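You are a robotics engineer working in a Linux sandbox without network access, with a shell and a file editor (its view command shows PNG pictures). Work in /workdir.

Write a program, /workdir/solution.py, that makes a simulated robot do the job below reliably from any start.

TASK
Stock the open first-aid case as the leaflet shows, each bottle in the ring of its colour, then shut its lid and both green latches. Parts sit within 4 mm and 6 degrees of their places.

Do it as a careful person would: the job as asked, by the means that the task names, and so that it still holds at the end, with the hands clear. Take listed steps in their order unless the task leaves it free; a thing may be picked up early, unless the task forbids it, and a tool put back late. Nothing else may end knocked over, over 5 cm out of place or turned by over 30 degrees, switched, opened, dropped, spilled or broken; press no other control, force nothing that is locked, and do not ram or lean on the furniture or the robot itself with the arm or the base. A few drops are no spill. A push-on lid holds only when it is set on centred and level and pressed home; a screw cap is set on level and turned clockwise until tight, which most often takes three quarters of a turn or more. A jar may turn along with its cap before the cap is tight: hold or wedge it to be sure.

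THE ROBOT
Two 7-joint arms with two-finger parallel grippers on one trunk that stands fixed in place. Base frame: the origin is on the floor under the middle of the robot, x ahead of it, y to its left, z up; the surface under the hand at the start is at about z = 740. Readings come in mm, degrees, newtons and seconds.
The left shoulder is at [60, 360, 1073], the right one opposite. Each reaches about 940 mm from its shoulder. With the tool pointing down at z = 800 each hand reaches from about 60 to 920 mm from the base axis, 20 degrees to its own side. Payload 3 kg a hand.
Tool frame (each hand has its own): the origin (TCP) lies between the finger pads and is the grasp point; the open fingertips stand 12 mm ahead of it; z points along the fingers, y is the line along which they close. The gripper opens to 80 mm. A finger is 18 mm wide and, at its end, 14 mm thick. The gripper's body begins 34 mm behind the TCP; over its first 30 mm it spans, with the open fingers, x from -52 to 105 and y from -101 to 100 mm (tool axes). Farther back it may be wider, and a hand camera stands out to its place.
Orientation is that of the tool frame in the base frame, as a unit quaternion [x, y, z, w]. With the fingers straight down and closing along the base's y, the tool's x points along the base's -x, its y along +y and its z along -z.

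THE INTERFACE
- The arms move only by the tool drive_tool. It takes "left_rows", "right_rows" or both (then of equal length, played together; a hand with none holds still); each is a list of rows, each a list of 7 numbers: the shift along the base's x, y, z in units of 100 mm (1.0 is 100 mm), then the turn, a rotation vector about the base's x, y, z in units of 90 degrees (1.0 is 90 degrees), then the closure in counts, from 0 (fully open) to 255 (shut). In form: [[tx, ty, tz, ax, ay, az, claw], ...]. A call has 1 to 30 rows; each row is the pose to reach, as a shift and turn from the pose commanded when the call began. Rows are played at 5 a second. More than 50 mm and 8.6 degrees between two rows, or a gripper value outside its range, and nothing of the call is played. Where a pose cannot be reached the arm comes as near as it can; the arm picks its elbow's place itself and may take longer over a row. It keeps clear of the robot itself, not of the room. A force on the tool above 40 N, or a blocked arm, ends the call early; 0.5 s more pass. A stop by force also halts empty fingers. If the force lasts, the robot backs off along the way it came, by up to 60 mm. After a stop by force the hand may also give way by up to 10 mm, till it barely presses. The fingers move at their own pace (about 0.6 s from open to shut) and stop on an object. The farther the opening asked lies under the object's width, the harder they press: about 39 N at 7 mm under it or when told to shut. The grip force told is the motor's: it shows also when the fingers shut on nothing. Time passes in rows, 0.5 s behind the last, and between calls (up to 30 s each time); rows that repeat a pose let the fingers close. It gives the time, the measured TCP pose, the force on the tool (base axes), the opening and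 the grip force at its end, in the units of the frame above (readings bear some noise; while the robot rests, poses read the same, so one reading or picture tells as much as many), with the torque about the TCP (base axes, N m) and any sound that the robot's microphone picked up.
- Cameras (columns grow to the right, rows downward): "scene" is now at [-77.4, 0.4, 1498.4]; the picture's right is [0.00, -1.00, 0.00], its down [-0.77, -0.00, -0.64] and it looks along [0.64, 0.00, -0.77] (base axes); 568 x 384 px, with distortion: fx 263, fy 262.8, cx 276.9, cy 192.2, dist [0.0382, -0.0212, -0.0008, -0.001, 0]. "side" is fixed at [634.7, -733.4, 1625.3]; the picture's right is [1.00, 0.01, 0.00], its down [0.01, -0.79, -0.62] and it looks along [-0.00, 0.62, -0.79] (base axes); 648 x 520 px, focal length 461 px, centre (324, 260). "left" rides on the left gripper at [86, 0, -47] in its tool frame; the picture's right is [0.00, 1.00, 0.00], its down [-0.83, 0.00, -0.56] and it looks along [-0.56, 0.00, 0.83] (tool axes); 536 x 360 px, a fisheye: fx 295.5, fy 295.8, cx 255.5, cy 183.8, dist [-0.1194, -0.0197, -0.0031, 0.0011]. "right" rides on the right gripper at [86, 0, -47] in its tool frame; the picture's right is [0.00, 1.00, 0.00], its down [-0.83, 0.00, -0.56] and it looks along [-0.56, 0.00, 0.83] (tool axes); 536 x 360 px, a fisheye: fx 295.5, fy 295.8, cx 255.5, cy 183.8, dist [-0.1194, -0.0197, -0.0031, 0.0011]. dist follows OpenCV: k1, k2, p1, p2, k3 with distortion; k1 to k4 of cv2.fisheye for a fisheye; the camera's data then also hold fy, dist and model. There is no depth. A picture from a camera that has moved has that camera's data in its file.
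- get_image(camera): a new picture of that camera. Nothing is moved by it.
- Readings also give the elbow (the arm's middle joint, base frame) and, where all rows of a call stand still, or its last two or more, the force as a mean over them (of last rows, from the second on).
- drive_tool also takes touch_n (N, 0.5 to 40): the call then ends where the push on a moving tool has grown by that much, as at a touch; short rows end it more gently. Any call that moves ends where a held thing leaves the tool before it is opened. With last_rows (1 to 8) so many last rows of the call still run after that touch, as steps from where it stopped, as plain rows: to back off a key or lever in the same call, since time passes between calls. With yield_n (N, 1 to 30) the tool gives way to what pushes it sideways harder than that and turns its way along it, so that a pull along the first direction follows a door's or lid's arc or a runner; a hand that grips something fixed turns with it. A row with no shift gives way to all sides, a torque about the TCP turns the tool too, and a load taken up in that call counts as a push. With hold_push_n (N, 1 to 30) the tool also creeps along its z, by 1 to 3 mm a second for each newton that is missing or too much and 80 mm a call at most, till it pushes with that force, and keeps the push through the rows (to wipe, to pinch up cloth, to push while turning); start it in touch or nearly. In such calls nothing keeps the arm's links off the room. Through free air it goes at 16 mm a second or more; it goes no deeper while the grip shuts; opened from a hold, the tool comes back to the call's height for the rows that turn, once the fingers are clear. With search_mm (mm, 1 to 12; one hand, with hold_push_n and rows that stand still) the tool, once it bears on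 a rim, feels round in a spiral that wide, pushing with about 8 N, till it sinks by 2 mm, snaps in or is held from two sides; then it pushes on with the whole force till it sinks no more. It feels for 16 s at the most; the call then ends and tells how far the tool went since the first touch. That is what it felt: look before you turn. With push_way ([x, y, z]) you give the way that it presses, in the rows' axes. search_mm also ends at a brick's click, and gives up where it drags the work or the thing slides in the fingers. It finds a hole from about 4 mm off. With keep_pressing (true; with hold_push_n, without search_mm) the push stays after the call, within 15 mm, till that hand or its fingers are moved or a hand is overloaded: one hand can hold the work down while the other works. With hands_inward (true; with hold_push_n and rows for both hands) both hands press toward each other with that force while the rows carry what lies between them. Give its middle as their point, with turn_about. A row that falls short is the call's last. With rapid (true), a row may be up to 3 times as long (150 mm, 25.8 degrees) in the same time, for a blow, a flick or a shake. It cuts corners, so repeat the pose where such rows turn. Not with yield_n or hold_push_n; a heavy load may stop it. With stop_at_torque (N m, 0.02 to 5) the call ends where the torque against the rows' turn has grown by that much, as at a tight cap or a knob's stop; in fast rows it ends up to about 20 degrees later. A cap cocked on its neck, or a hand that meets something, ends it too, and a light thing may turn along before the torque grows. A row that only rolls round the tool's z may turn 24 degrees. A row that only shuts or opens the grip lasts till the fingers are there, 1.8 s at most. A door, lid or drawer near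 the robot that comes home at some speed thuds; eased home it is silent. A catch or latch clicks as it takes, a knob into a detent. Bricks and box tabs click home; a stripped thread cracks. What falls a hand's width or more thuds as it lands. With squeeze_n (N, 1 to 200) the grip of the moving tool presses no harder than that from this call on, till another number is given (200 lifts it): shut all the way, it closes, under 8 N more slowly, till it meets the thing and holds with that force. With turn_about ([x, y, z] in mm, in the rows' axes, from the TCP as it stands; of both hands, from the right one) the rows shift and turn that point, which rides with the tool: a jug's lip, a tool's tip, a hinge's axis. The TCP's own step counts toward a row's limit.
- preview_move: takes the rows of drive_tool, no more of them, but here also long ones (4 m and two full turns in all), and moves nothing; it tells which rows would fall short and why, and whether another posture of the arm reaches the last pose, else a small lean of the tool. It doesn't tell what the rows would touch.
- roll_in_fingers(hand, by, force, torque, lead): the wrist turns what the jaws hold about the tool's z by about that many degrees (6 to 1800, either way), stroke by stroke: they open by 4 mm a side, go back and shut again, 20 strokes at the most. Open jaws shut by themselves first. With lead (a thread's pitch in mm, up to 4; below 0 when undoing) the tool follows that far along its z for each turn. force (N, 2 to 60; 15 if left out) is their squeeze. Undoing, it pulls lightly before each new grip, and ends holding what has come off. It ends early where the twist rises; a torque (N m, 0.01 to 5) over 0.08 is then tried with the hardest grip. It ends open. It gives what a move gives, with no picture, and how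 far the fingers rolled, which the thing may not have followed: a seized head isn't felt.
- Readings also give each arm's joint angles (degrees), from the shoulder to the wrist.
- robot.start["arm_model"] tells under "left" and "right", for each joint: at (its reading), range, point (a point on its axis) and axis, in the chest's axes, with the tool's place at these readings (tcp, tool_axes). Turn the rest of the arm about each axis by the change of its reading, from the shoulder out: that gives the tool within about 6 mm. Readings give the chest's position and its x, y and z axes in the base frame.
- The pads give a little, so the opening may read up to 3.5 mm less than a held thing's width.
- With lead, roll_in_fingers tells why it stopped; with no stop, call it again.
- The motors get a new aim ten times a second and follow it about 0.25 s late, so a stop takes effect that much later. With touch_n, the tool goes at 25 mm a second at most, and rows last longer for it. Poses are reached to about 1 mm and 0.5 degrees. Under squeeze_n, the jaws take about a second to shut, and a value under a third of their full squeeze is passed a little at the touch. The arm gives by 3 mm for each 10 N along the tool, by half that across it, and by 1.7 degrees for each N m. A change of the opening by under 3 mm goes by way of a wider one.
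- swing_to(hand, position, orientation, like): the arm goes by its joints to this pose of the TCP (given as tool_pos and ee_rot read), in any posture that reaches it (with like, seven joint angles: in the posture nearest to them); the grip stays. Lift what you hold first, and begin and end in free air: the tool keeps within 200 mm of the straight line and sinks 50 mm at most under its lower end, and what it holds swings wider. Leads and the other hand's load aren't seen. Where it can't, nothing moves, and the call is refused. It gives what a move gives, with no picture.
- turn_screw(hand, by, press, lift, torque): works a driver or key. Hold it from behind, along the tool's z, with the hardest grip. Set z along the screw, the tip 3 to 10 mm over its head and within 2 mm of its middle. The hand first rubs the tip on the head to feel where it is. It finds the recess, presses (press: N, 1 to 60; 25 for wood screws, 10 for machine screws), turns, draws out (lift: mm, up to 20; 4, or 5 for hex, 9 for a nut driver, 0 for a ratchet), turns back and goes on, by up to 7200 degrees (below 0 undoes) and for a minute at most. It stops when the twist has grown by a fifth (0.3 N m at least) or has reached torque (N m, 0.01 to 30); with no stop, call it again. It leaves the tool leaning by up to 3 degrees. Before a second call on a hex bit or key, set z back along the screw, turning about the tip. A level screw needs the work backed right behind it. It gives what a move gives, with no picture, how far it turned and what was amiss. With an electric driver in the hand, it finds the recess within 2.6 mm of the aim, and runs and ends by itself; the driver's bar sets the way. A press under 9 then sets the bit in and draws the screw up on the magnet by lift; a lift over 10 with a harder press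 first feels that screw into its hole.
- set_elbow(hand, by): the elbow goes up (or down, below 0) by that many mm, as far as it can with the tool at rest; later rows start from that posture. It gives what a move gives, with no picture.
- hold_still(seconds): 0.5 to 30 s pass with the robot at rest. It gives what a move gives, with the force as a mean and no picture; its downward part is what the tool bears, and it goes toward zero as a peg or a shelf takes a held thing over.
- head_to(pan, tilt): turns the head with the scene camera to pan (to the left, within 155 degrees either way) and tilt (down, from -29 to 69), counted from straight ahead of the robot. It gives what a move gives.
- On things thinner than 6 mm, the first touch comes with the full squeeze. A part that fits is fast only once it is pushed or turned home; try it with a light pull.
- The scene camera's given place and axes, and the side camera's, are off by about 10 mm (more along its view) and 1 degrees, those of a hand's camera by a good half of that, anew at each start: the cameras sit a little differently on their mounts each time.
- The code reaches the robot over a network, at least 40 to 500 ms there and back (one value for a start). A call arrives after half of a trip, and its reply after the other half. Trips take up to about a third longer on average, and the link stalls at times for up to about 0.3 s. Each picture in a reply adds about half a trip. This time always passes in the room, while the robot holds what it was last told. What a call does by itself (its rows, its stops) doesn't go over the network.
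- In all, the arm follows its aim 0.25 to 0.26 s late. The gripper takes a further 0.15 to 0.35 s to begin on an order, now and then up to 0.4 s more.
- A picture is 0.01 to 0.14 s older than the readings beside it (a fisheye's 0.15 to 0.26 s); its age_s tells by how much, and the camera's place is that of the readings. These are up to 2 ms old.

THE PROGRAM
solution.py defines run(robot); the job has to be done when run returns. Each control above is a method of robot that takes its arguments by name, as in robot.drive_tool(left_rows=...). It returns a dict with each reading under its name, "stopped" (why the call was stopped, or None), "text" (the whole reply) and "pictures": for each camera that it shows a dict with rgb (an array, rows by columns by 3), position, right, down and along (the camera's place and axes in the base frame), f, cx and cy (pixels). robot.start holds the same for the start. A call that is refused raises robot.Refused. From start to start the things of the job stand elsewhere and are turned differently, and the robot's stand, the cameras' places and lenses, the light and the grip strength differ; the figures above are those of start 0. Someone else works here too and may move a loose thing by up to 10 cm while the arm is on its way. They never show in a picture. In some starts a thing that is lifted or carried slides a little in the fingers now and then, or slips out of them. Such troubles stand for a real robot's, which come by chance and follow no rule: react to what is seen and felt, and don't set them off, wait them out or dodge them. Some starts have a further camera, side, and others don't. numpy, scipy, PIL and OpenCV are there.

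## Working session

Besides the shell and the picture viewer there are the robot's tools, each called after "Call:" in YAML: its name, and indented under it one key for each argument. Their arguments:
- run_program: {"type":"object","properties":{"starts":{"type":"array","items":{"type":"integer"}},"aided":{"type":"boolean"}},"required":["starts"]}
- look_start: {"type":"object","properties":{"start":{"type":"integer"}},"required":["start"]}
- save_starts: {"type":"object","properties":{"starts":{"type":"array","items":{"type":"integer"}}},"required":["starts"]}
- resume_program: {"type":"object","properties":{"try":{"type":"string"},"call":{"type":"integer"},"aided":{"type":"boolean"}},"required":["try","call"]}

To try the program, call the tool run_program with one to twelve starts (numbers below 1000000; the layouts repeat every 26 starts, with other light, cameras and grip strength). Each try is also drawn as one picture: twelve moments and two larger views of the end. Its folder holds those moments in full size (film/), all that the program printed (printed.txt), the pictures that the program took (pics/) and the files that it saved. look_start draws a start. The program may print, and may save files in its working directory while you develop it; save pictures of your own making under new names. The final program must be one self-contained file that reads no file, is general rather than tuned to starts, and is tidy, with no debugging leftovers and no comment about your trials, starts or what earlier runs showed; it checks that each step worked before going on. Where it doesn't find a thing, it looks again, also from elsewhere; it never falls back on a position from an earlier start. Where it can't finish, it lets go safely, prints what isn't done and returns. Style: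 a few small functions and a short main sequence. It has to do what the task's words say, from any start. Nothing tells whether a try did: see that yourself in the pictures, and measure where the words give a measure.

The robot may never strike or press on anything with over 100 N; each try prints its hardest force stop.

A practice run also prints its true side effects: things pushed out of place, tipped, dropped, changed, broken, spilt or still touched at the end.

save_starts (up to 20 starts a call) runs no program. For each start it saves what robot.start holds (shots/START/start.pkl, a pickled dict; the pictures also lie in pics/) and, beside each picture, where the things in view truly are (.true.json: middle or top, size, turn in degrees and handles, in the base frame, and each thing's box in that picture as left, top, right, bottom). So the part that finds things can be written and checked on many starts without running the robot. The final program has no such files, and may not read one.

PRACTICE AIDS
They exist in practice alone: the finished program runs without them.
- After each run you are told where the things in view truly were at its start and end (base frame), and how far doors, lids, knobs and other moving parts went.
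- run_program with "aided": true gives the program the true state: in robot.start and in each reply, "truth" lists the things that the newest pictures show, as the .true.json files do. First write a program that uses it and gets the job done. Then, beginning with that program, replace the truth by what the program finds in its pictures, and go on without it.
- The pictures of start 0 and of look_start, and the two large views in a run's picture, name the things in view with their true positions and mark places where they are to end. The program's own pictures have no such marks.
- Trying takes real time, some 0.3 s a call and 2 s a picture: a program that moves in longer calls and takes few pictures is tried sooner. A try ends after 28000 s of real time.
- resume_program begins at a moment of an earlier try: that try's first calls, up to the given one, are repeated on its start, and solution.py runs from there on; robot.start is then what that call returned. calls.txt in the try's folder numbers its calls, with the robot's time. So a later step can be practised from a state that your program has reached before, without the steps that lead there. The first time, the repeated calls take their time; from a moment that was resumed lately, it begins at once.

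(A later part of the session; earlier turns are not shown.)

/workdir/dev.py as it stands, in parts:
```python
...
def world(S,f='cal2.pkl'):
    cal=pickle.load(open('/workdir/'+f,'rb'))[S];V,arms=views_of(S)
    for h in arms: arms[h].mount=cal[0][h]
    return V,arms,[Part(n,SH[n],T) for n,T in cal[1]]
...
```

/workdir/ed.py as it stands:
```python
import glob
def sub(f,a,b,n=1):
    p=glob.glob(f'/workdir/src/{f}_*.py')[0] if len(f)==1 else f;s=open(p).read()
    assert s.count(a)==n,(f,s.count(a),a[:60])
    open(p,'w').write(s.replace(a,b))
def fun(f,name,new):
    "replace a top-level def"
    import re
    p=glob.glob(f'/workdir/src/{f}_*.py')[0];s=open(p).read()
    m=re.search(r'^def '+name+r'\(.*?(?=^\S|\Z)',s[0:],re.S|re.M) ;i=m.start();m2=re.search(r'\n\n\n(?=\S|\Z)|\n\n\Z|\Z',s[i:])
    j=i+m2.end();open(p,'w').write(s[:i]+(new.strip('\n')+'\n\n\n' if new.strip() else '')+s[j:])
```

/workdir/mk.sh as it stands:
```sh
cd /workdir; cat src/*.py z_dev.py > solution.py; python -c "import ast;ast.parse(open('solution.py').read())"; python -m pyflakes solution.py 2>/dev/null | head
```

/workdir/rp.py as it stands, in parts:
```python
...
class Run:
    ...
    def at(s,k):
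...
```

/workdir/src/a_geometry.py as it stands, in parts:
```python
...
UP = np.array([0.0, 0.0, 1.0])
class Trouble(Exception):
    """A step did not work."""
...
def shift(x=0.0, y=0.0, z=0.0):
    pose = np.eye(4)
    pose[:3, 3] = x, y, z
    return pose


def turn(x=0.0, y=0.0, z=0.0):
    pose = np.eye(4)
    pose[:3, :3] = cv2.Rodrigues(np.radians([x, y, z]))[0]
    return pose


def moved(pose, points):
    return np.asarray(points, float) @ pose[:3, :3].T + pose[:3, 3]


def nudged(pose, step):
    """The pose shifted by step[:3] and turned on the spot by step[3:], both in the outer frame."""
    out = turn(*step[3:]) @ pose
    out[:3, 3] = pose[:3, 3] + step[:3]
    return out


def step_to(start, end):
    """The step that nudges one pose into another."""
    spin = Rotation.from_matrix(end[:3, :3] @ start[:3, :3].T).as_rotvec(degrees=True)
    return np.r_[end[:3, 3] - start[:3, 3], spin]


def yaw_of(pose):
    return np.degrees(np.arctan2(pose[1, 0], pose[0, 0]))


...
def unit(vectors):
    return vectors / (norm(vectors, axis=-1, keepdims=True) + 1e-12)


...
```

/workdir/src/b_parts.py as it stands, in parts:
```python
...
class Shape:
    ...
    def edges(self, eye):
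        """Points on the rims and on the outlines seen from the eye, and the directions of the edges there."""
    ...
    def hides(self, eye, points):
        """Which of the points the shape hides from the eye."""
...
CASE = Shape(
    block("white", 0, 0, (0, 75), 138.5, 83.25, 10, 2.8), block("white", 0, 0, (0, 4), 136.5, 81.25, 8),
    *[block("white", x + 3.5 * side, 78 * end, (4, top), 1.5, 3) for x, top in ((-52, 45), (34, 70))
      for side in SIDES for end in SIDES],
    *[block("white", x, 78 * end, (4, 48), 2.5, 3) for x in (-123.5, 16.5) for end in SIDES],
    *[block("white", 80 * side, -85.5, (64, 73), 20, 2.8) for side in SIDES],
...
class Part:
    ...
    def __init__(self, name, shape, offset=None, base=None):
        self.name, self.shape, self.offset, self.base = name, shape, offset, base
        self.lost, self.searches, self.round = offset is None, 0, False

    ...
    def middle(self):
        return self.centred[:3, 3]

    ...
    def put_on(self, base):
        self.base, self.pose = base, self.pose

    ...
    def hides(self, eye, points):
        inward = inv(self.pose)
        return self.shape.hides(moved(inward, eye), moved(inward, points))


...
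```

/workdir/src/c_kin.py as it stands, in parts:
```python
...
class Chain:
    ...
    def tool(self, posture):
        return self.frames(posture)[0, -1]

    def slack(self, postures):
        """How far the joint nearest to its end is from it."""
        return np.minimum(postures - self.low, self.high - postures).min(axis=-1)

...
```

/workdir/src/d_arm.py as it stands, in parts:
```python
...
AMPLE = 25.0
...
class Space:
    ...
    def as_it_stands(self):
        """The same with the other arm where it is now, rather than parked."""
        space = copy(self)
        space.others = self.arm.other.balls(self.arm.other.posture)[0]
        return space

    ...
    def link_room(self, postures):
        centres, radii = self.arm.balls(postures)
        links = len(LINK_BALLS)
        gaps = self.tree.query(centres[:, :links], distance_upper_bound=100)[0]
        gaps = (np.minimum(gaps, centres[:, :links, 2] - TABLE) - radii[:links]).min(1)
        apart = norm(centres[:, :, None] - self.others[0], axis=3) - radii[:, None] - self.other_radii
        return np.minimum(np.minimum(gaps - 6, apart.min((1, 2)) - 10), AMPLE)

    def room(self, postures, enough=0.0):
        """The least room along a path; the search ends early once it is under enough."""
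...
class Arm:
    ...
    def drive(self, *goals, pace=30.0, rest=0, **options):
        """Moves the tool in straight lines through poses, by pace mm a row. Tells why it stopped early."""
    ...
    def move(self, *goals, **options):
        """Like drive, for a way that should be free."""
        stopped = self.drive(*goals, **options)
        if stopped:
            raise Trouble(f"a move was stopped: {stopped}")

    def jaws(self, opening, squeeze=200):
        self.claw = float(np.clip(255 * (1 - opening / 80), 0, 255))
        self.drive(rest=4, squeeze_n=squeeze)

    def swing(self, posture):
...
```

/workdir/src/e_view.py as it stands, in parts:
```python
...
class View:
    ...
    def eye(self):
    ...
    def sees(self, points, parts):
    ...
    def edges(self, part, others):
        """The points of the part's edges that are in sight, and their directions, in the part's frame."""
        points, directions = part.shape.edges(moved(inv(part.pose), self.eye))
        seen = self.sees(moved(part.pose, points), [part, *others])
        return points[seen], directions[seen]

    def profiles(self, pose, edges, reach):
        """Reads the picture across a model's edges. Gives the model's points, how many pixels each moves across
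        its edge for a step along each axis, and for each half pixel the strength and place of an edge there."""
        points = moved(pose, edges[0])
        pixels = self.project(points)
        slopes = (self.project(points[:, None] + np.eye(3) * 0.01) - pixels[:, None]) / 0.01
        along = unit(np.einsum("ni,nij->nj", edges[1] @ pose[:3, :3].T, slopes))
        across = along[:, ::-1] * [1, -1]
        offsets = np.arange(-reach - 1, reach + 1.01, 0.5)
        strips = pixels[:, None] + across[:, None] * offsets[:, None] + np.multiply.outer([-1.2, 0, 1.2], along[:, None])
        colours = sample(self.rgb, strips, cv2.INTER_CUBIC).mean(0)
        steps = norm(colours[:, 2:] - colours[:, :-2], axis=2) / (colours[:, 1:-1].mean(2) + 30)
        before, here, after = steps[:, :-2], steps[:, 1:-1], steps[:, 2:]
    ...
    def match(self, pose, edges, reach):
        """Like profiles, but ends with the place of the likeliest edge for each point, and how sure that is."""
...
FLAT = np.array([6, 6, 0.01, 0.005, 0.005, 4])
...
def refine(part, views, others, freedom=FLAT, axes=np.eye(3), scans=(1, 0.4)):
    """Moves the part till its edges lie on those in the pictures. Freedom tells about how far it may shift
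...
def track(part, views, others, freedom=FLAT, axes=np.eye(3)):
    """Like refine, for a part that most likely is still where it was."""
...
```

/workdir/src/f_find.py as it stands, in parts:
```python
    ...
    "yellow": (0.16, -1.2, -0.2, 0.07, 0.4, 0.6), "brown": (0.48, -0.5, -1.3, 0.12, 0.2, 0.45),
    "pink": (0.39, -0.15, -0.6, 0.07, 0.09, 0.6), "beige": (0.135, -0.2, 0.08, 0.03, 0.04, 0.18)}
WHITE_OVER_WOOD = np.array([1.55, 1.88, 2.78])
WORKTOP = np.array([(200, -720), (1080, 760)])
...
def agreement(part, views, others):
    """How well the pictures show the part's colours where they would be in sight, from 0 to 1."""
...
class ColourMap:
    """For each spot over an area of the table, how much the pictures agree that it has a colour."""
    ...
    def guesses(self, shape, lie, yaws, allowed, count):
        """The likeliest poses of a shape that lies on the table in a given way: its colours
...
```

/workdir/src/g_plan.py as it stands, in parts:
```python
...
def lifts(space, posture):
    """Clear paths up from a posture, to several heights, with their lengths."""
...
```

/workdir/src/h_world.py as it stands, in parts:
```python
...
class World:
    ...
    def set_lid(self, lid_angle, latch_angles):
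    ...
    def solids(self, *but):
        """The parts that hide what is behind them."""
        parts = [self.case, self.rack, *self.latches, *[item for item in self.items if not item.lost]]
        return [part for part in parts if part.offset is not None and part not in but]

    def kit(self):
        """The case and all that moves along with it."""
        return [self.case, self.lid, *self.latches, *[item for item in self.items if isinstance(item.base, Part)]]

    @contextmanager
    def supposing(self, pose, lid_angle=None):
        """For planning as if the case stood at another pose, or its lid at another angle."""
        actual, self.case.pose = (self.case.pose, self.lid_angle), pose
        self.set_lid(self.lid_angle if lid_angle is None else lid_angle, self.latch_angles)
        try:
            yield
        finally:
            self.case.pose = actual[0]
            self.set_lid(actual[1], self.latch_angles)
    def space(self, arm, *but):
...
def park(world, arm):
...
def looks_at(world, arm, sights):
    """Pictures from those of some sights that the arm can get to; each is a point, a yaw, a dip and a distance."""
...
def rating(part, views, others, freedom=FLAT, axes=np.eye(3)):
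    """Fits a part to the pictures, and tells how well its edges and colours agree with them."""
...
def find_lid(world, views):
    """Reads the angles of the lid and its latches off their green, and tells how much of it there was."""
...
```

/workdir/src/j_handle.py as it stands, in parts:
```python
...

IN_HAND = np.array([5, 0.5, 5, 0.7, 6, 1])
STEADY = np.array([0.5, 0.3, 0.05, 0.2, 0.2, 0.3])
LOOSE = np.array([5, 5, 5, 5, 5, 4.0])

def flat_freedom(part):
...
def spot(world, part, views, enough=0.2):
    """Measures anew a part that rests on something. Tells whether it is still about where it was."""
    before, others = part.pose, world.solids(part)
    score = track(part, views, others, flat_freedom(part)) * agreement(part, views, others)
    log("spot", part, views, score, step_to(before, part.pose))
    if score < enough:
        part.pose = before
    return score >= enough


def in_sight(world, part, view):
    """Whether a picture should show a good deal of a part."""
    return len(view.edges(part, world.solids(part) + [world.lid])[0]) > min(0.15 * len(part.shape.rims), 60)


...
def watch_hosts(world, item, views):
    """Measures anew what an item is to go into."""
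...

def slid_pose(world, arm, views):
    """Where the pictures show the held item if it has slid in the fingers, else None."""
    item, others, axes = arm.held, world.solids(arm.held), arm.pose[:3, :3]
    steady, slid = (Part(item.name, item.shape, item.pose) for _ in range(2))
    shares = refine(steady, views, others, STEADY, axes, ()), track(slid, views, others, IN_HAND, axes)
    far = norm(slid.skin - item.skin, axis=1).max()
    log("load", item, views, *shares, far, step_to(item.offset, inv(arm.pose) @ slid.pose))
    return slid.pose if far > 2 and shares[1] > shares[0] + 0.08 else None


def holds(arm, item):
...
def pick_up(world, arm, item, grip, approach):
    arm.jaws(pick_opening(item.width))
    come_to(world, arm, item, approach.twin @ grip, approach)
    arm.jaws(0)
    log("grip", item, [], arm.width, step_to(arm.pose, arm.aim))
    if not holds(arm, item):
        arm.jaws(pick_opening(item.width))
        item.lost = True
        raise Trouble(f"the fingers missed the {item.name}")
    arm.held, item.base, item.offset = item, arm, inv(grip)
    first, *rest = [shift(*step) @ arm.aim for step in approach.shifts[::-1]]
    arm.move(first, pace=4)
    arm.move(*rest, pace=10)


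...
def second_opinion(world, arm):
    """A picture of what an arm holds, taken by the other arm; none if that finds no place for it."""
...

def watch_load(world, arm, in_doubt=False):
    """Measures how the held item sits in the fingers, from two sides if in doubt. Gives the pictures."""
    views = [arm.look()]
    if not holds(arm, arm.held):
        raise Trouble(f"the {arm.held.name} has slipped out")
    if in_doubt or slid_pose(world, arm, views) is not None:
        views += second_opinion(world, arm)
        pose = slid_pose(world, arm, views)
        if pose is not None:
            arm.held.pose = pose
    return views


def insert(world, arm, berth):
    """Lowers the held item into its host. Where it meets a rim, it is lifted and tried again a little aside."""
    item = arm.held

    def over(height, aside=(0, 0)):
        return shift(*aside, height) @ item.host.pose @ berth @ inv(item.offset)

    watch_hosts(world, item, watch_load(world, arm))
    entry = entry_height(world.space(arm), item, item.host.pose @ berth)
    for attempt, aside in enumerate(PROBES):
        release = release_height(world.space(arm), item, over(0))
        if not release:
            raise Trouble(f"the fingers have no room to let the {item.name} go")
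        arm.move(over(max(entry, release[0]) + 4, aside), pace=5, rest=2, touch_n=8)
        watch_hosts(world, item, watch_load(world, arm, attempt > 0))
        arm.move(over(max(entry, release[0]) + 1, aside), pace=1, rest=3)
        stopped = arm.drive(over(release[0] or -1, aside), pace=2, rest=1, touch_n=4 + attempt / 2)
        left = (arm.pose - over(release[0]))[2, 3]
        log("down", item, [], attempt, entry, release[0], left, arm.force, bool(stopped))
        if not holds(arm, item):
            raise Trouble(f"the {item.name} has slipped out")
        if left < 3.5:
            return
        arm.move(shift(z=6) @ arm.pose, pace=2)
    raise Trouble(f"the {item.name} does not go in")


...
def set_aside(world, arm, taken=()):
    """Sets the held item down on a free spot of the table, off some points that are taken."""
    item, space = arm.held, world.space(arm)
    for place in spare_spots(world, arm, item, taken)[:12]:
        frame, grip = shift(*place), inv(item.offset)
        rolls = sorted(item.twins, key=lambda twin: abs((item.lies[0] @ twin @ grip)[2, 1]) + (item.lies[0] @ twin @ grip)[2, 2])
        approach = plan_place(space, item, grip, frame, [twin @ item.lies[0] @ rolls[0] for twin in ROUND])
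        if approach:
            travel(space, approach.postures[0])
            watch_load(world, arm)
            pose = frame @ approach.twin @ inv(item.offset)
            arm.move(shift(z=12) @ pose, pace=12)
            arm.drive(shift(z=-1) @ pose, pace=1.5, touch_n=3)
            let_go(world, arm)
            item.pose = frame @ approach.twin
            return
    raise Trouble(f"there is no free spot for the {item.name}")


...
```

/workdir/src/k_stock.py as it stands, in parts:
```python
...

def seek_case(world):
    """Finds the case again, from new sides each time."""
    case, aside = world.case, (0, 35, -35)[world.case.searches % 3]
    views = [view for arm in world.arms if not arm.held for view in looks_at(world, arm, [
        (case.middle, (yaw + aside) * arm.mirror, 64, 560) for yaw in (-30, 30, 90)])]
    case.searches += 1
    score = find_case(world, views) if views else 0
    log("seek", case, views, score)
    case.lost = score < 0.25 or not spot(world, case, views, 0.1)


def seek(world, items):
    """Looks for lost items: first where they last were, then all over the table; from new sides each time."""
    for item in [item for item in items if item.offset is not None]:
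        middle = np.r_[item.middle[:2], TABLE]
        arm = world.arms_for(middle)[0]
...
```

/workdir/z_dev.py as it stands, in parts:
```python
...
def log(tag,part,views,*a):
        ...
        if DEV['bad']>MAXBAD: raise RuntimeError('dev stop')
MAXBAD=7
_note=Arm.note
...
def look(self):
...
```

View /workdir/v/a.png

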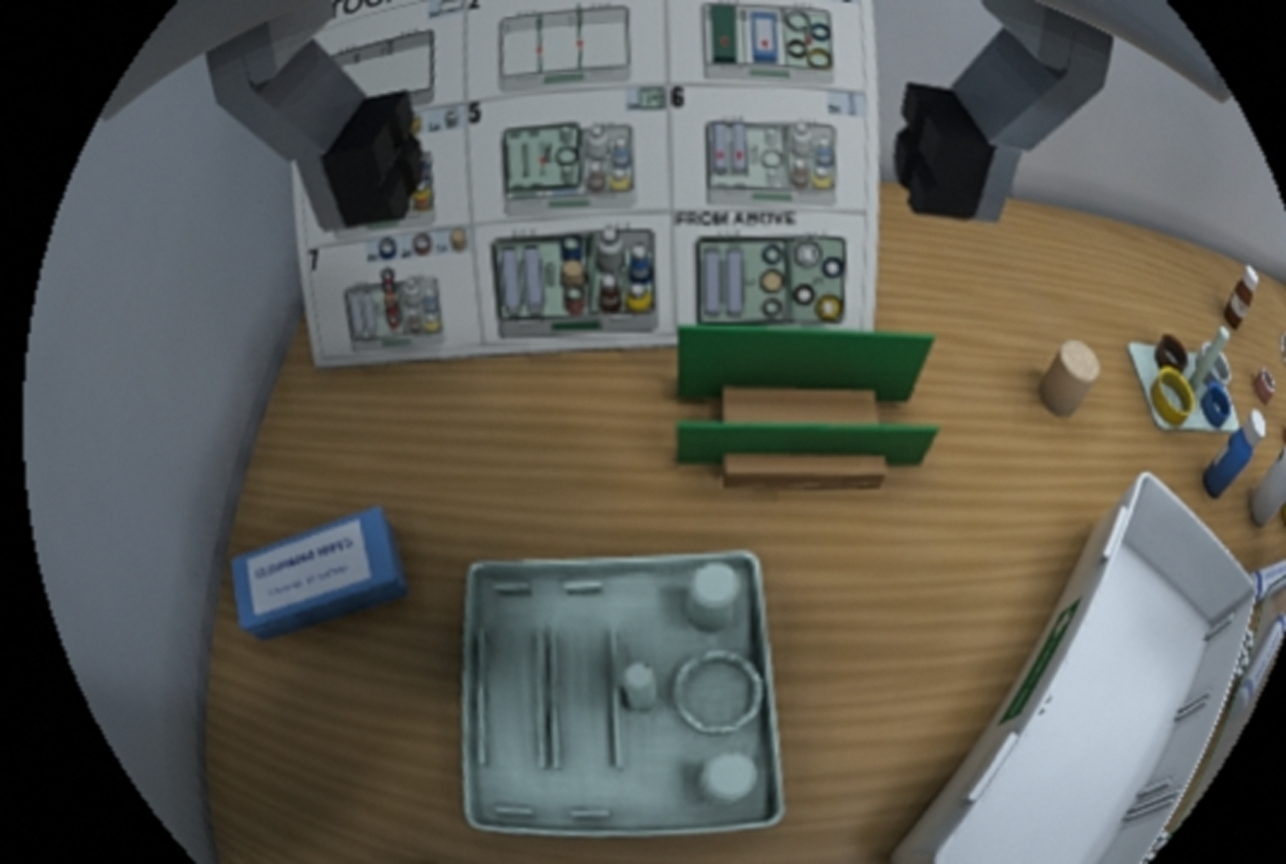

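```bash
cd /workdir && cat > e3.py <<'EOF'
from ed import *
sub('b','''        self.lost, self.searches, self.round = offset is None, 0, False''','''        self.lost, self.searches, self.round, self.imprint = offset is None, 0, False, None''')
sub('e','''        """The points of the part's edges that are in sight, and their directions, in the part's frame."""
        points, directions = part.shape.edges(moved(inv(part.pose), self.eye))
        seen = self.sees(moved(part.pose, points), [part, *others])
        return points[seen], directions[seen]
''','''        """The points of the part's edges that are in sight, and their directions, in the part's frame."""
        known = part.base is self.arm and part.imprint
        points, directions = known or part.shape.edges(moved(inv(part.pose), self.eye))
        seen = self.sees(moved(part.pose, points), others if known else [part, *others])
        return points[seen], directions[seen]

    def imprint(self, part, others):
        """Like edges, but just as this picture shows them, print and all."""
        seen = self.sees(part.skin, [part, *others])
        skin, normals = part.shape.skin[seen], part.shape.normals[seen]
        level = unit(np.cross(normals, (0.01, 0, 1)))
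        groups = self.edges(part, others), (skin, level), (skin, np.cross(normals, level))
        points, directions = map(np.vstack, zip(*groups))
        _, slopes, places, weights = self.match(part.pose, (points, directions), 4)
        points = points + slopes * (places / (slopes ** 2).sum(1))[:, None] @ part.pose[:3, :3]
        return points[weights > 0.6], directions[weights > 0.6]
''')
sub('j','''    score = track(part, views, others, flat_freedom(part)) * agreement(part, views, others)
''','''    score = track(part, views, others, flat_freedom(part)) * agreement(part, views, others) ** 0.5
''')
sub('j','min(0.15 * len(part.shape.rims), 60)','min(0.6 * len(part.shape.rims), 60)')
fun('j','slid_pose','''
def slid_pose(world, arm, views, starts=((0, 0),)):
    """The share of the held item's edges that the pictures show, and its pose, sought from some
    starts: each tells how far it may have sunk and turned in the fingers."""
    item, fits = arm.held, []
    for sunk, turned in starts:
        guess = copy(item)
        guess.pose = shift(z=-sunk) @ arm.pose @ turn(y=turned) @ item.offset
        fits.append((track(guess, views, world.solids(item), IN_HAND, arm.pose[:3, :3]), guess.pose))
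    share, pose = max(fits, key=lambda fit: fit[0])
    log("load", item, views, fits[0][0], share, step_to(item.offset, inv(arm.pose) @ pose))
    return share, pose
''')
sub('j','STEADY = np.array([0.5, 0.3, 0.05, 0.2, 0.2, 0.3])\n','')
sub('j','IN_HAND = np.array([5, 0.5, 5, 0.7, 6, 1])','IN_HAND = np.array([4, 0.3, 4, 0.4, 4, 0.4])')
fun('j','watch_load','''
def watch_load(world, arm, in_doubt=False):
    """Measures how the held item sits in the fingers, from two sides if it seems to have slid. Gives the pictures."""
    item, views = arm.held, [arm.look()]
    if not holds(arm, item):
        raise Trouble(f"the {item.name} has slipped out")
    share, pose = slid_pose(world, arm, views)
    if in_doubt or share < 0.5 or abs(moved(pose, item.shape.skin) - item.skin).max() > 1.2:
        views += second_opinion(world, arm)
        _, pose = slid_pose(world, arm, views, product(range(0, 21, 5), (0, 7, -7, 14, -14)))
        if abs(moved(pose, item.shape.skin) - item.skin).max() > 1.5:
            item.pose, item.imprint = pose, None
            item.imprint = views[0].imprint(item, world.solids(item))
    return views
''')
sub('j','''    arm.jaws(0)
    log("grip", item, [], arm.width, step_to(arm.pose, arm.aim))
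''','''    arm.jaws(0)
    view = arm.look()
''')
sub('j','''    arm.held, item.base, item.offset = item, arm, inv(grip)
''','''    seen = inv(arm.pose) @ item.pose
    meant = min((inv(twin @ grip) for twin in item.twins), key=lambda pose: norm(step_to(pose, seen)))
    item.pose = arm.pose @ nudged(meant, step_to(meant, seen) * [1, 0, 1, 0, 1, 0])
    item.imprint, arm.held = view.imprint(item, world.solids(item)), item
    item.put_on(arm)
    log("grip", item, [view], arm.width, step_to(meant, seen), len(item.imprint[0]))
''')
sub('j','''    watch_hosts(world, item, watch_load(world, arm))
''','''    watch_hosts(world, item, watch_load(world, arm, item.width < 5))
''')
sub('j','watch_load(world, arm, attempt > 0))','watch_load(world, arm, attempt in (1, 5)))')
sub('j','''            arm.move(shift(z=12) @ pose, pace=12)
            arm.drive(shift(z=-1) @ pose, pace=1.5, touch_n=3)
''','''            if not arm.drive(shift(z=6) @ pose, pace=5, touch_n=4):
                arm.drive(shift(z=-2) @ pose, pace=1.5, touch_n=3)
''')
sub('f','"beige": (0.135, -0.2, 0.08, 0.03, 0.04, 0.18)','"beige": (0.14, -0.205, 0.05, 0.03, 0.04, 0.26)')
EOF
python e3.py; cat > t1.py <<'EOF'
from rp import *
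R=Run('019_start1');w,p,V=R.at(59)
for a in w.arms:
    sp=w.space(a).as_it_stands();print(a.side,a.posture,a.pose[:3,3],sp.room(a.posture[None],-99),sp.room(a.parked[None],-99),[h for h,_ in lifts(sp,a.posture)],a.parked)
    for h,up in lifts(sp,a.posture): print(h,sp.link_room(np.linspace(up[-1],a.parked,12)).round())
R=Run('019_start8')
for k in (186,187,188,189):
    w,p,V=R.at(k);T=R.rec[183]['poses'][0];print(len(V))
    for g in ColourMap(V, WORKTOP).guesses(CASE, np.eye(4), np.arange(0, 180, 4), w.on_table, 4): print('  ',step_to(T,g)[[0,1,5]].round())
    w.case.pose=T;w.set_lid(*R.rec[183]['lid']);print(refine(w.case,V,w.solids(w.case),FLAT*2.5),find_lid(w,V))
EOF
python t1.py
```

```text
left [ 63.4  11.3 -70.8 111.8  32.9  60.6  98.1] [ 661.3  353.1 1096.7] 25.0 25.0 [0, 50, 110, 180] [ -5.49 -51.58   0.74 138.5    0.58  93.08  -5.  ]
0 [25. 25. 25. 23. 15.  4. -0.  3. 25. 25. 25. 25.]
50 [25. 25. 25. 17.  4. -5. -7. -0. 24. 25. 25. 25.]
110 [ 25.  25.  21.   9.  -1.  -9. -10.  -2.  24.  25.  25.  25.]
180 [ 25.  25.   6. -10. -17. -17.  -9.   2.  24.  25.  25.  25.]
right [ -5.2 -51.4   0.6 138.3   0.5  93.3  -4.8] [ 329.7 -379.9 1230.4] 25.0 25.0 [0, 50] [ -5.49 -51.58   0.74 138.5    0.58  93.08  -5.  ]
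0 [25. 25. 25. 25. 25. 25. 25. 25. 25. 25. 25. 25.]
50 [25. 25. 25. 25. 25. 25. 25. 25. 25. 25. 25. 25.]
3
   [467. 522. -83.]
   [467. 534.  93.]
   [515. 246.   9.]
   [519. 482.   5.]
0.69686854 1.6406269
1
   [523. 482.   5.]
   [515. 186.   5.]
   [467. 522. -83.]
   [519. 314.   5.]
0.0 0.0
3
   [515. 478.   5.]
   [515. 242.   5.]
   [467. 526. -83.]
   [519. 330.   5.]
0.70440525 2.1708543
2
   [523. 478.   5.]
   [467. 534. -83.]
   [515. 258.   5.]
   [467. 534.  93.]
0.70135576 0.84807336
```

```bash
cd /workdir && cat > e4.py <<'EOF'
from ed import *
fun('g','travel','''
def crossings(ups, downs):
    """Ways to try from any of some paths up to any of some paths down, each with the room it should have:
    straight across at first, then by a detour."""
    ways = [(up, down) for (_, up), (_, down) in sorted(product(ups, downs), key=lambda way: way[0][0] + way[1][0])]
    for enough, (up, down) in product((AMPLE, 12, 5), ways):
        yield enough, up, [up[-1], down[-1]], down
    chance = np.random.default_rng(0)
    for enough in np.linspace(15, 1, 200):
        up, down = ways[chance.integers(len(ways))]
        detour = up[-1] + (down[-1] - up[-1]) * chance.uniform(0, 1, 7) + chance.normal(0, 10, 7)
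        yield enough, up, [up[-1], detour, down[-1]], down


def travel(space, posture):
    """Takes the arm to a posture by the lowest clear way: up, across by its joints, and down."""
    def between(start, end, weights):
        return np.linspace(start, end, int(norm((end - start) * weights)) + 2)

    arm, space = space.arm, space.as_it_stands()
    for enough, up, stops, down in crossings(lifts(space, arm.posture), lifts(space, posture)):
        legs = list(zip(stops, stops[1:]))
        path = np.vstack([between(*leg, np.array([6, 5, 5, 5, 3, 3, 1.5]) / 10) for leg in legs])
        if arm.chain.slack(stops[1]) > 1 and space.room(path, enough) >= enough:
            arm.move(*[arm.chain.tool(top) for top in up[1:][-1:]])
            for stop in np.vstack([between(*leg, np.array([2, 2, 2, 2, 2, 2, 1]) / 170)[1:] for leg in legs]):
                arm.swing(stop)
            arm.move(*[arm.chain.tool(end) for end in down[:-1][:1]])
            return
    raise Trouble("there is no clear way for the arm")
''')
sub('h','''    @contextmanager
    def supposing''','''    def kit_shape(self):
        """How the case and all that moves along with it look from above."""
        shape, inward, kit = copy(CASE), inv(self.case.pose), self.kit()
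        skin = np.vstack([part.skin for part in kit])
        bare = ~np.any([part.hides(self.case.middle + UP * 600, skin) for part in kit if part is not self.lid], axis=0)
        shape.skin = moved(inward, skin)[bare]
        shape.normals = np.vstack([part.shape.normals @ (inward @ part.pose)[:3, :3].T for part in kit])[bare]
        shape.colours = np.concatenate([part.shape.colours for part in kit])[bare]
        return shape

    @contextmanager
    def supposing''')
fun('k','seek_case','''
def seek_case(world):
    """Finds the case again, with what is in it, from new sides each time."""
    case, aside = world.case, (0, 35, -35)[world.case.searches % 3]
    views = [view for arm in world.arms if not arm.held for view in looks_at(world, arm, [
        (case.middle, (yaw + aside) * arm.mirror, 68, 500) for yaw in (-40, 25, 90)])]
    case.searches += 1
    if views:
        last, colours, found = case.pose, ColourMap(views, case.middle[:2] + [[-330], [330]]), []
        for case.pose in [last, *colours.guesses(world.kit_shape(), np.eye(4), yaw_of(last) + np.arange(-48, 49, 4), world.on_table, 3)]:
            found.append((rating(case, views, world.solids(case), FLAT * 2), case.pose))
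        score, pose = max(found, key=lambda guess: guess[0])
        case.pose, case.lost = (pose, False) if score > 0.2 else (last, True)
        log("seek", case, views, score, step_to(last, pose))
''')
EOF
python e4.py; cat > t1.py <<'EOF'
from rp import *
import dev
R=Run('019_start1');w,p,V=R.at(59);a=w.arms[0];a.move=lambda *g,**k:print('move',[x[:3,3] for x in g]);a.swing=lambda q:print('swing',q)
t=time.time();park(w,a);print(time.time()-t)
R=Run('019_start8');dev.log=lambda *a:print(a[3:])
for k in (186,188,189):
    w,p,V=R.at(k);T=R.rec[183]['poses'][0];w.set_lid(*R.rec[183]['lid']);w.case.pose=nudged(T,np.array([60,-70,0,0,0,15.]))
    dev.looks_at=lambda *a:V
    t=time.time();seek_case(w);print(step_to(T,w.case.pose),time.time()-t)
EOF
python t1.py; sh mk.sh; sed -i 's/^MAXBAD=7/MAXBAD=10/' z_dev.py; sh mk.sh; (python det.py 'range(0,13)' a > deta.txt 2>&1 &  python det.py 'range(13,26)' b > detb.txt 2>&1; wait); cat deta.txt detb.txt
```

```text
move [array([ 661.55,  353.56, 1276.42])]
swing [ 55.4  -10.91 -34.23 108.65  23.61  83.79  45.61]
swing [ 47.78 -30.62   5.59 129.68  20.49  83.77 -16.87]
swing [ -5.53 -48.71   0.7  129.41   0.53  99.3   -4.98]
move [array([ 330.,  380., 1230.])]
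0.246476411819458
(np.float64(0.4355329748474704), array([-59.25,  70.69,  -0.16,  -0.  ,  -0.01, -15.55]))
[ 0.75  0.69 -0.16 -0.   -0.01 -0.55] 2.7746336460113525
(np.float64(0.5147522263882072), array([-60.53,  71.39,  -0.16,  -0.  ,  -0.01, -16.07]))
[-0.53  1.39 -0.16 -0.   -0.01 -1.07] 2.2823987007141113
(np.float64(0.3907019801204375), array([-59.77,  66.86,  -0.16,  -0.  ,  -0.01, -15.4 ]))
[ 0.23 -3.14 -0.16 -0.   -0.01 -0.4 ] 1.7170729637145996
0 0.72 [-0. -0.  0.] 0.73 105.0 67.5 69.0 40 []
1 0.55 [ 2.  1. -0.] 0.62 105.0 69.0 69.0 42 []
2 0.79 [-3. -0.  0.] 0.71 106.0 63.0 61.5 43 []
3 0.48 [ 2. -1.  0.] 0.67 106.0 60.0 60.0 50 []
4 0.70 [-1. -1. -0.] 0.66 105.0 70.5 69.0 46 []
5 0.66 [ 2. -1. -0.] 0.71 106.0 64.5 61.5 46 []
6 0.68 [-4. -1.  1.] 0.66 106.0 63.0 61.5 44 []
7 0.82 [0. 0. 1.] 0.78 106.0 61.5 63.0 39 []
8 0.93 [ 0.  2. -0.] 0.75 106.0 64.5 63.0 39 []
9 0.51 [ 1.  4. -0.] 0.64 105.0 66.0 69.0 44 []
10 0.73 [-2. -1. -0.] 0.63 105.0 70.5 69.0 44 []
11 0.57 [1. 1. 1.] 0.68 106.0 60.0 64.5 41 []
12 0.86 [-2. -0. -1.] 0.74 106.0 63.0 63.0 49 []
13 0.70 [-1.  1.  0.] 0.70 106.0 61.5 63.0 43 []
14 0.63 [ 2. -0.  0.] 0.51 106.0 63.0 63.0 41 []
15 0.66 [ 1.  2. -1.] 0.68 106.0 63.0 63.0 42 []
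16 0.55 [ 1. -0.  1.] 0.74 106.0 63.0 60.0 48 []
17 0.55 [-1. -2.  0.] 0.61 106.0 61.5 63.0 44 []
18 0.65 [-0.  2.  0.] 0.60 105.0 69.0 69.0 46 []
19 0.69 [-1.  4. -0.] 0.69 105.0 67.5 67.5 44 []
20 0.82 [-1. -0.  0.] 0.68 106.0 61.5 63.0 39 []
21 0.61 [-0. -0. -0.] 0.75 106.0 63.0 61.5 37 []
22 0.76 [ 2. -3. -0.] 0.74 105.0 69.0 69.0 42 []
23 0.88 [ 1.  1. -0.] 0.64 105.0 69.0 69.0 46 []
24 0.70 [ 0.  1. -0.] 0.57 105.0 69.0 69.0 42 []
25 0.83 [-0. -0.  0.] 0.63 105.0 69.0 67.5 46 []
```

Call:
run_program:
  starts: [0,3,5,6,8,15]
  aided: true

```text
start 0: the program ran to its end; ended at 1365 s after 833 calls; force stops 0; side effects: none; picture: runs/021_start0/film.png
truly, at the start (base frame, mm): first-aid case middle [509.0, 0.0, 780.0], turned 138.0 degrees; low divider middle [721.0, 187.0, 767.0], turned -92.0 degrees; tall divider middle [771.0, 186.0, 780.0], turned -92.0 degrees; chest syrup carton middle [387.0, 412.0, 760.0], turned 52.0 degrees; blue wipes pack middle [632.0, 489.0, 754.0], turned -157.0 degrees; spirit bottle middle [651.0, -289.0, 798.0], turned 60.0 degrees; lotion bottle middle [634.0, -381.0, 789.0], turned -168.0 degrees; saline bottle middle [688.0, -203.0, 788.0], turned 80.0 degrees; iodine bottle middle [900.0, -403.0, 784.0], turned -116.0 degrees; bottle carrier middle [791.0, -221.0, 784.0], turned 178.0 degrees; sleeved gauze bandage middle [490.0, -244.0, 754.0], turned -157.0 degrees; sleeved gauze bandage middle [568.0, -275.0, 754.0], turned 176.0 degrees; pink strapping roll middle [794.0, -404.0, 752.0], turned -74.0 degrees; pink strapping roll middle [724.0, -452.0, 752.0], turned -52.0 degrees; blue strapping roll middle [430.0, -505.0, 752.0], turned 118.0 degrees; blue strapping roll middle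 [340.0, -251.0, 752.0], turned 149.0 degrees
truly, at the end (base frame, mm): first-aid case middle [507.0, 2.0, 780.0], turned 138.0 degrees; low divider middle [547.0, -32.0, 765.0], turned -132.0 degrees; tall divider middle [483.0, 26.0, 778.0], turned 48.0 degrees; blue wipes pack middle [516.0, -4.0, 758.0], turned 138.0 degrees; spirit bottle middle [428.0, 9.0, 806.0], turned 122.0 degrees; lotion bottle middle [465.0, 113.0, 797.0], turned -165.0 degrees; saline bottle middle [409.0, 60.0, 796.0], turned -158.0 degrees; iodine bottle middle [484.0, 61.0, 792.0], turned 37.0 degrees; bottle carrier middle [446.0, 61.0, 788.0], turned 137.0 degrees; sleeved gauze bandage middle [558.0, -42.0, 806.0], turned 138.0 degrees; sleeved gauze bandage middle [590.0, -69.0, 806.0], turned -42.0 degrees; pink strapping roll middle [542.0, 41.0, 829.0], turned -26.0 degrees; pink strapping roll middle [542.0, 42.0, 804.0], turned -4.0 degrees; blue strapping roll middle [475.0, -33.0, 829.0], turned 152.0 degrees; blue strapping roll middle [475.0, -32.0, 804.0], turned -104.0 degrees; elastic bandage middle [777.0, -30.0, 765.0], turned 102.0 degrees
387s #65 TROUBLE case the tall divider does not go in
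1228s #263 TROUBLE case the beige roll is not where it was
1262s #268 TROUBLE case the beige roll is not where it was
1290s #273 TROUBLE case the beige roll is not where it was
1319s #278 TROUBLE case the beige roll is not where it was
1348s #283 TROUBLE case the beige roll is not where it was
, in run
    work(world)
  File "solution.py", line 1944, in work
    take_step(world)
  File "solution.py", line 1926, in take_step
    advance(world, waiting)
  File "solution.py", line 1800, in advance
    seek(world, lost)
  File "solution.py", line 1722, in seek
    log("seek", item, views, item.lost, item.middle - middle)
  File "solution.py", line 1994, in log
    if DEV['bad']>MAXBAD: raise RuntimeError('dev stop')
RuntimeError: dev stop

END 1365 real 1268 cpu 185 open: ['beige roll']

start 3: the program ran to its end; ended at 1628 s after 903 calls; force stops 0; side effects: none; picture: runs/021_start3/film.png
truly, at the start (base frame, mm): first-aid case middle [444.0, -5.0, 780.0], turned -138.0 degrees; low divider middle [705.0, 235.0, 767.0], turned -122.0 degrees; tall divider middle [747.0, 208.0, 780.0], turned -122.0 degrees; chest syrup carton middle [558.0, 455.0, 760.0], turned -146.0 degrees; blue wipes pack middle [735.0, 489.0, 754.0], turned -78.0 degrees; spirit bottle middle [725.0, -300.0, 798.0], turned 123.0 degrees; lotion bottle middle [633.0, -402.0, 789.0], turned 108.0 degrees; saline bottle middle [845.0, -323.0, 788.0], turned 144.0 degrees; iodine bottle middle [526.0, -476.0, 784.0], turned -52.0 degrees; bottle carrier middle [871.0, -132.0, 784.0], turned 47.0 degrees; sleeved gauze bandage middle [506.0, -245.0, 754.0], turned -180.0 degrees; sleeved gauze bandage middle [657.0, -194.0, 754.0], turned 179.0 degrees; pink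 strapping roll middle [404.0, -363.0, 752.0], turned -87.0 degrees; pink strapping roll middle [575.0, -281.0, 752.0], turned -174.0 degrees; blue strapping roll middle [860.0, -460.0, 752.0], turned 49.0 degrees; blue strapping roll middle [737.0, -68.0, 752.0], turned 166.0 degrees
truly, at the end (base frame, mm): first-aid case middle [447.0, -2.0, 780.0], turned -138.0 degrees; low divider middle [484.0, 34.0, 765.0], turned 132.0 degrees; tall divider middle [420.0, -23.0, 778.0], turned 132.0 degrees; chest syrup carton middle [515.0, 62.0, 764.0], turned -138.0 degrees; blue wipes pack middle [453.0, 7.0, 758.0], turned -138.0 degrees; spirit bottle middle [432.0, -82.0, 806.0], turned 60.0 degrees; lotion bottle middle [331.0, -34.0, 797.0], turned 119.0 degrees; saline bottle middle [379.0, -95.0, 796.0], turned 51.0 degrees; iodine bottle middle [384.0, -21.0, 792.0], turned 19.0 degrees; bottle carrier middle [381.0, -58.0, 788.0], turned -139.0 degrees; sleeved gauze bandage middle [527.0, 71.0, 806.0], turned 42.0 degrees; sleeved gauze bandage middle [497.0, 44.0, 806.0], turned 42.0 degrees; pink strapping roll middle [412.0, 36.0, 804.0], turned -36.0 degrees; pink strapping roll middle [412.0, 36.0, 829.0], turned -117.0 degrees; blue strapping roll middle [479.0, -38.0, 804.0], turned 25.0 degrees; blue strapping roll middle [478.0, -38.0, 829.0], turned -63.0 degrees
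613s #100 TROUBLE case the bottle carrier does not go in
1418s #276 TROUBLE case the beige roll is not where it was
1460s #281 TROUBLE case the beige roll is not where it was
1504s #285 TROUBLE case the beige roll is not where it was
1548s #289 TROUBLE case the beige roll is not where it was
1597s #294 TROUBLE case the beige roll is not where it was
, in run
    work(world)
  File "solution.py", line 1944, in work
    take_step(world)
  File "solution.py", line 1926, in take_step
    advance(world, waiting)
  File "solution.py", line 1800, in advance
    seek(world, lost)
  File "solution.py", line 1722, in seek
    log("seek", item, views, item.lost, item.middle - middle)
  File "solution.py", line 1994, in log
    if DEV['bad']>MAXBAD: raise RuntimeError('dev stop')
RuntimeError: dev stop

END 1628 real 1438 cpu 234 open: ['beige roll']

start 5: the program ran to its end; ended at 1311 s after 816 calls; force stops 0; side effects: none; picture: runs/021_start5/film.png
truly, at the start (base frame, mm): first-aid case middle [554.0, -73.0, 780.0], turned 4.0 degrees; low divider middle [716.0, 201.0, 767.0], turned -113.0 degrees; tall divider middle [762.0, 181.0, 780.0], turned -113.0 degrees; chest syrup carton middle [602.0, 422.0, 760.0], turned -7.0 degrees; blue wipes pack middle [728.0, 408.0, 754.0], turned 132.0 degrees; spirit bottle middle [531.0, -472.0, 798.0], turned 96.0 degrees; lotion bottle middle [725.0, -531.0, 789.0], turned 24.0 degrees; saline bottle middle [858.0, -224.0, 788.0], turned 3.0 degrees; iodine bottle middle [941.0, -283.0, 784.0], turned -1.0 degrees; bottle carrier middle [829.0, -90.0, 784.0], turned -24.0 degrees; sleeved gauze bandage middle [399.0, -260.0, 754.0], turned 146.0 degrees; sleeved gauze bandage middle [563.0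, -289.0, 754.0], turned -173.0 degrees; pink strapping roll middle [312.0, -289.0, 752.0], turned -151.0 degrees; pink strapping roll middle [426.0, -363.0, 752.0], turned -10.0 degrees; blue strapping roll middle [422.0, -520.0, 752.0], turned -142.0 degrees; blue strapping roll middle [612.0, -481.0, 752.0], turned -147.0 degrees
truly, at the end (base frame, mm): first-aid case middle [558.0, -72.0, 780.0], turned 4.0 degrees; low divider middle [507.0, -80.0, 765.0], turned -86.0 degrees; tall divider middle [593.0, -72.0, 778.0], turned -86.0 degrees; chest syrup carton middle [464.0, -82.0, 764.0], turned -175.0 degrees; blue wipes pack middle [550.0, -76.0, 758.0], turned 4.0 degrees; spirit bottle middle [619.0, -20.0, 806.0], turned 130.0 degrees; lotion bottle middle [669.0, -118.0, 797.0], turned 88.0 degrees; saline bottle middle [668.0, -42.0, 796.0], turned 22.0 degrees; iodine bottle middle [619.0, -97.0, 792.0], turned 34.0 degrees; bottle carrier middle [643.0, -69.0, 788.0], turned 4.0 degrees; sleeved gauze bandage middle [450.0, -83.0, 806.0], turned -176.0 degrees; sleeved gauze bandage middle [491.0, -80.0, 806.0], turned 4.0 degrees; pink strapping roll middle [563.0, -124.0, 829.0], turned 48.0 degrees; pink strapping roll middle [563.0, -124.0, 804.0], turned 40.0 degrees; blue strapping roll middle [555.0, -25.0, 804.0], turned -63.0 degrees; blue strapping roll middle [555.0, -25.0, 829.0], turned -82.0 degrees
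767s #147 TROUBLE case there is no clear way for the arm
1256s #276 TROUBLE case the beige roll is not where it was
1311s #279 TROUBLE case the beige roll cannot be found or got at
1311s #280 TROUBLE case the beige roll cannot be found or got at
1311s #281 TROUBLE case the beige roll cannot be found or got at
1311s #282 TROUBLE case the beige roll cannot be found or got at
1311s #283 TROUBLE case the beige roll cannot be found or got at
1311s #284 TROUBLE case the beige roll cannot be found or got at
1311s #285 TROUBLE case the beige roll cannot be found or got at
e found or got at

During handling of the above exception, another exception occurred:

Traceback (most recent call last):
  File "solution.py", line 2012, in run
    try: _run(robot)
  File "solution.py", line 1965, in run
    work(world)
  File "solution.py", line 1946, in work
    log("TROUBLE", world.case, [], str(trouble))
  File "solution.py", line 1994, in log
    if DEV['bad']>MAXBAD: raise RuntimeError('dev stop')
RuntimeError: dev stop

END 1311 real 1294 cpu 201 open: ['beige roll']

start 6: the program ran to its end; ended at 1851 s after 1131 calls; force stops 0; side effects: none; picture: runs/021_start6/film.png
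truly, at the start (base frame, mm): first-aid case middle [478.0, -48.0, 780.0], turned 172.0 degrees; low divider middle [725.0, 296.0, 767.0], turned -101.0 degrees; tall divider middle [774.0, 286.0, 780.0], turned -101.0 degrees; chest syrup carton middle [498.0, 418.0, 760.0], turned -100.0 degrees; blue wipes pack middle [681.0, 485.0, 754.0], turned -39.0 degrees; spirit bottle middle [797.0, -383.0, 798.0], turned -88.0 degrees; lotion bottle middle [743.0, -273.0, 789.0], turned -85.0 degrees; saline bottle middle [899.0, -338.0, 788.0], turned -166.0 degrees; iodine bottle middle [697.0, -453.0, 784.0], turned 165.0 degrees; bottle carrier middle [785.0, -49.0, 784.0], turned 166.0 degrees; sleeved gauze bandage middle [494.0, -237.0, 754.0], turned 167.0 degrees; sleeved gauze bandage middle [616.0, -289.0, 754.0], turned 174.0 degrees; pink strapping roll middle [617.0, -418.0, 752.0], turned -158.0 degrees; pink strapping roll middle [418.0, -426.0, 752.0], turned -170.0 degrees; blue strapping roll middle [384.0, -198.0, 752.0], turned -157.0 degrees; blue strapping roll middle [396.0, -268.0, 752.0], turned -89.0 degrees
truly, at the end (base frame, mm): first-aid case middle [479.0, -34.0, 780.0], turned 170.0 degrees; low divider middle [531.0, -41.0, 765.0], turned 80.0 degrees; tall divider middle [450.0, -5.0, 817.0], turned -100.0 degrees; chest syrup carton middle [498.0, 418.0, 760.0], turned -100.0 degrees; blue wipes pack middle [681.0, 485.0, 754.0], turned -39.0 degrees; spirit bottle middle [797.0, -383.0, 798.0], turned -88.0 degrees; lotion bottle middle [743.0, -273.0, 789.0], turned -85.0 degrees; saline bottle middle [899.0, -338.0, 788.0], turned -166.0 degrees; iodine bottle middle [697.0, -453.0, 784.0], turned 165.0 degrees; bottle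 carrier middle [785.0, -49.0, 784.0], turned 166.0 degrees; sleeved gauze bandage middle [494.0, -237.0, 754.0], turned 167.0 degrees; sleeved gauze bandage middle [616.0, -289.0, 754.0], turned 174.0 degrees; pink strapping roll middle [617.0, -418.0, 752.0], turned -158.0 degrees; pink strapping roll middle [418.0, -426.0, 752.0], turned -170.0 degrees; blue strapping roll middle [384.0, -198.0, 752.0], turned -157.0 degrees; blue strapping roll middle [396.0, -268.0, 752.0], turned -89.0 degrees
357s #64 TROUBLE case the tall divider does not go in
519s #111 TROUBLE case the tall divider does not go in
675s #158 TROUBLE case the tall divider does not go in
832s #204 TROUBLE case the tall divider does not go in
998s #250 TROUBLE case the tall divider does not go in
1199s #298 TROUBLE case the tall divider does not go in
1384s #342 TROUBLE case the tall divider does not go in
1567s #385 TROUBLE case the tall divider does not go in
1851s #432 TROUBLE case the tall divider cannot be found or got at
e found or got at

During handling of the above exception, another exception occurred:

Traceback (most recent call last):
  File "solution.py", line 2012, in run
    try: _run(robot)
  File "solution.py", line 1965, in run
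    work(world)
  File "solution.py", line 1946, in work
    log("TROUBLE", world.case, [], str(trouble))
  File "solution.py", line 1994, in log
    if DEV['bad']>MAXBAD: raise RuntimeError('dev stop')
RuntimeError: dev stop

END 1851 real 1835 cpu 232 open: ['tall divider', 'syrup carton', 'wipes pack']

start 8: the program ran to its end; ended at 805 s after 409 calls; force stops 0; side effects: none; picture: runs/021_start8/film.png
truly, at the start (base frame, mm): first-aid case middle [467.0, 133.0, 780.0], turned 82.0 degrees; low divider middle [718.0, 321.0, 767.0], turned -114.0 degrees; tall divider middle [764.0, 301.0, 780.0], turned -114.0 degrees; chest syrup carton middle [584.0, 563.0, 760.0], turned 1.0 degrees; blue wipes pack middle [726.0, 528.0, 754.0], turned 100.0 degrees; spirit bottle middle [443.0, -342.0, 798.0], turned 34.0 degrees; lotion bottle middle [719.0, -256.0, 789.0], turned -25.0 degrees; saline bottle middle [768.0, -3.0, 788.0], turned 51.0 degrees; iodine bottle middle [862.0, -316.0, 784.0], turned -82.0 degrees; bottle carrier middle [768.0, -135.0, 784.0], turned -90.0 degrees; sleeved gauze bandage middle [628.0, -31.0, 754.0], turned -171.0 degrees; sleeved gauze bandage middle [494.0, -116.0, 754.0], turned 146.0 degrees; pink strapping roll middle [620.0, -145.0, 752.0], turned 44.0 degrees; pink strapping roll middle [527.0, -219.0, 752.0], turned -135.0 degrees; blue strapping roll middle [643.0, -266.0, 752.0], turned -44.0 degrees; blue strapping roll middle [267.0, -111.0, 752.0], turned -23.0 degrees
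truly, at the end (base frame, mm): first-aid case middle [472.0, 134.0, 780.0], turned 82.0 degrees; low divider middle [466.0, 82.0, 765.0], turned 172.0 degrees; tall divider middle [473.0, 166.0, 822.0], turned -8.0 degrees; chest syrup carton middle [584.0, 563.0, 760.0], turned 1.0 degrees; blue wipes pack middle [726.0, 528.0, 754.0], turned 100.0 degrees; spirit bottle middle [443.0, -342.0, 798.0], turned 34.0 degrees; lotion bottle middle [719.0, -256.0, 789.0], turned -25.0 degrees; saline bottle middle [768.0, -3.0, 788.0], turned 51.0 degrees; iodine bottle middle [862.0, -316.0, 784.0], turned -82.0 degrees; bottle carrier middle [768.0, -135.0, 784.0], turned -90.0 degrees; sleeved gauze bandage middle [628.0, -31.0, 754.0], turned -171.0 degrees; sleeved gauze bandage middle [494.0, -116.0, 754.0], turned 146.0 degrees; pink strapping roll middle [620.0, -145.0, 752.0], turned 44.0 degrees; pink strapping roll middle [527.0, -219.0, 752.0], turned -135.0 degrees; blue strapping roll middle [643.0, -266.0, 752.0], turned -44.0 degrees; blue strapping roll middle [267.0, -111.0, 752.0], turned -23.0 degrees
427s #61 TROUBLE case the tall divider has slipped out
rk(world)
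  File "solution.py", line 1944, in work
    take_step(world)
  File "solution.py", line 1926, in take_step
    advance(world, waiting)
  File "solution.py", line 1800, in advance
    seek(world, lost)
  File "solution.py", line 1730, in seek
    log("seek", items[0], views, [item.name for item in items if item.lost])
  File "solution.py", line 1994, in log
    if DEV['bad']>MAXBAD: raise RuntimeError('dev stop')
RuntimeError: dev stop

END 805 real 989 cpu 282 open: ['low divider', 'tall divider', 'syrup carton']

start 15: the simulator could not run this start; take another
```

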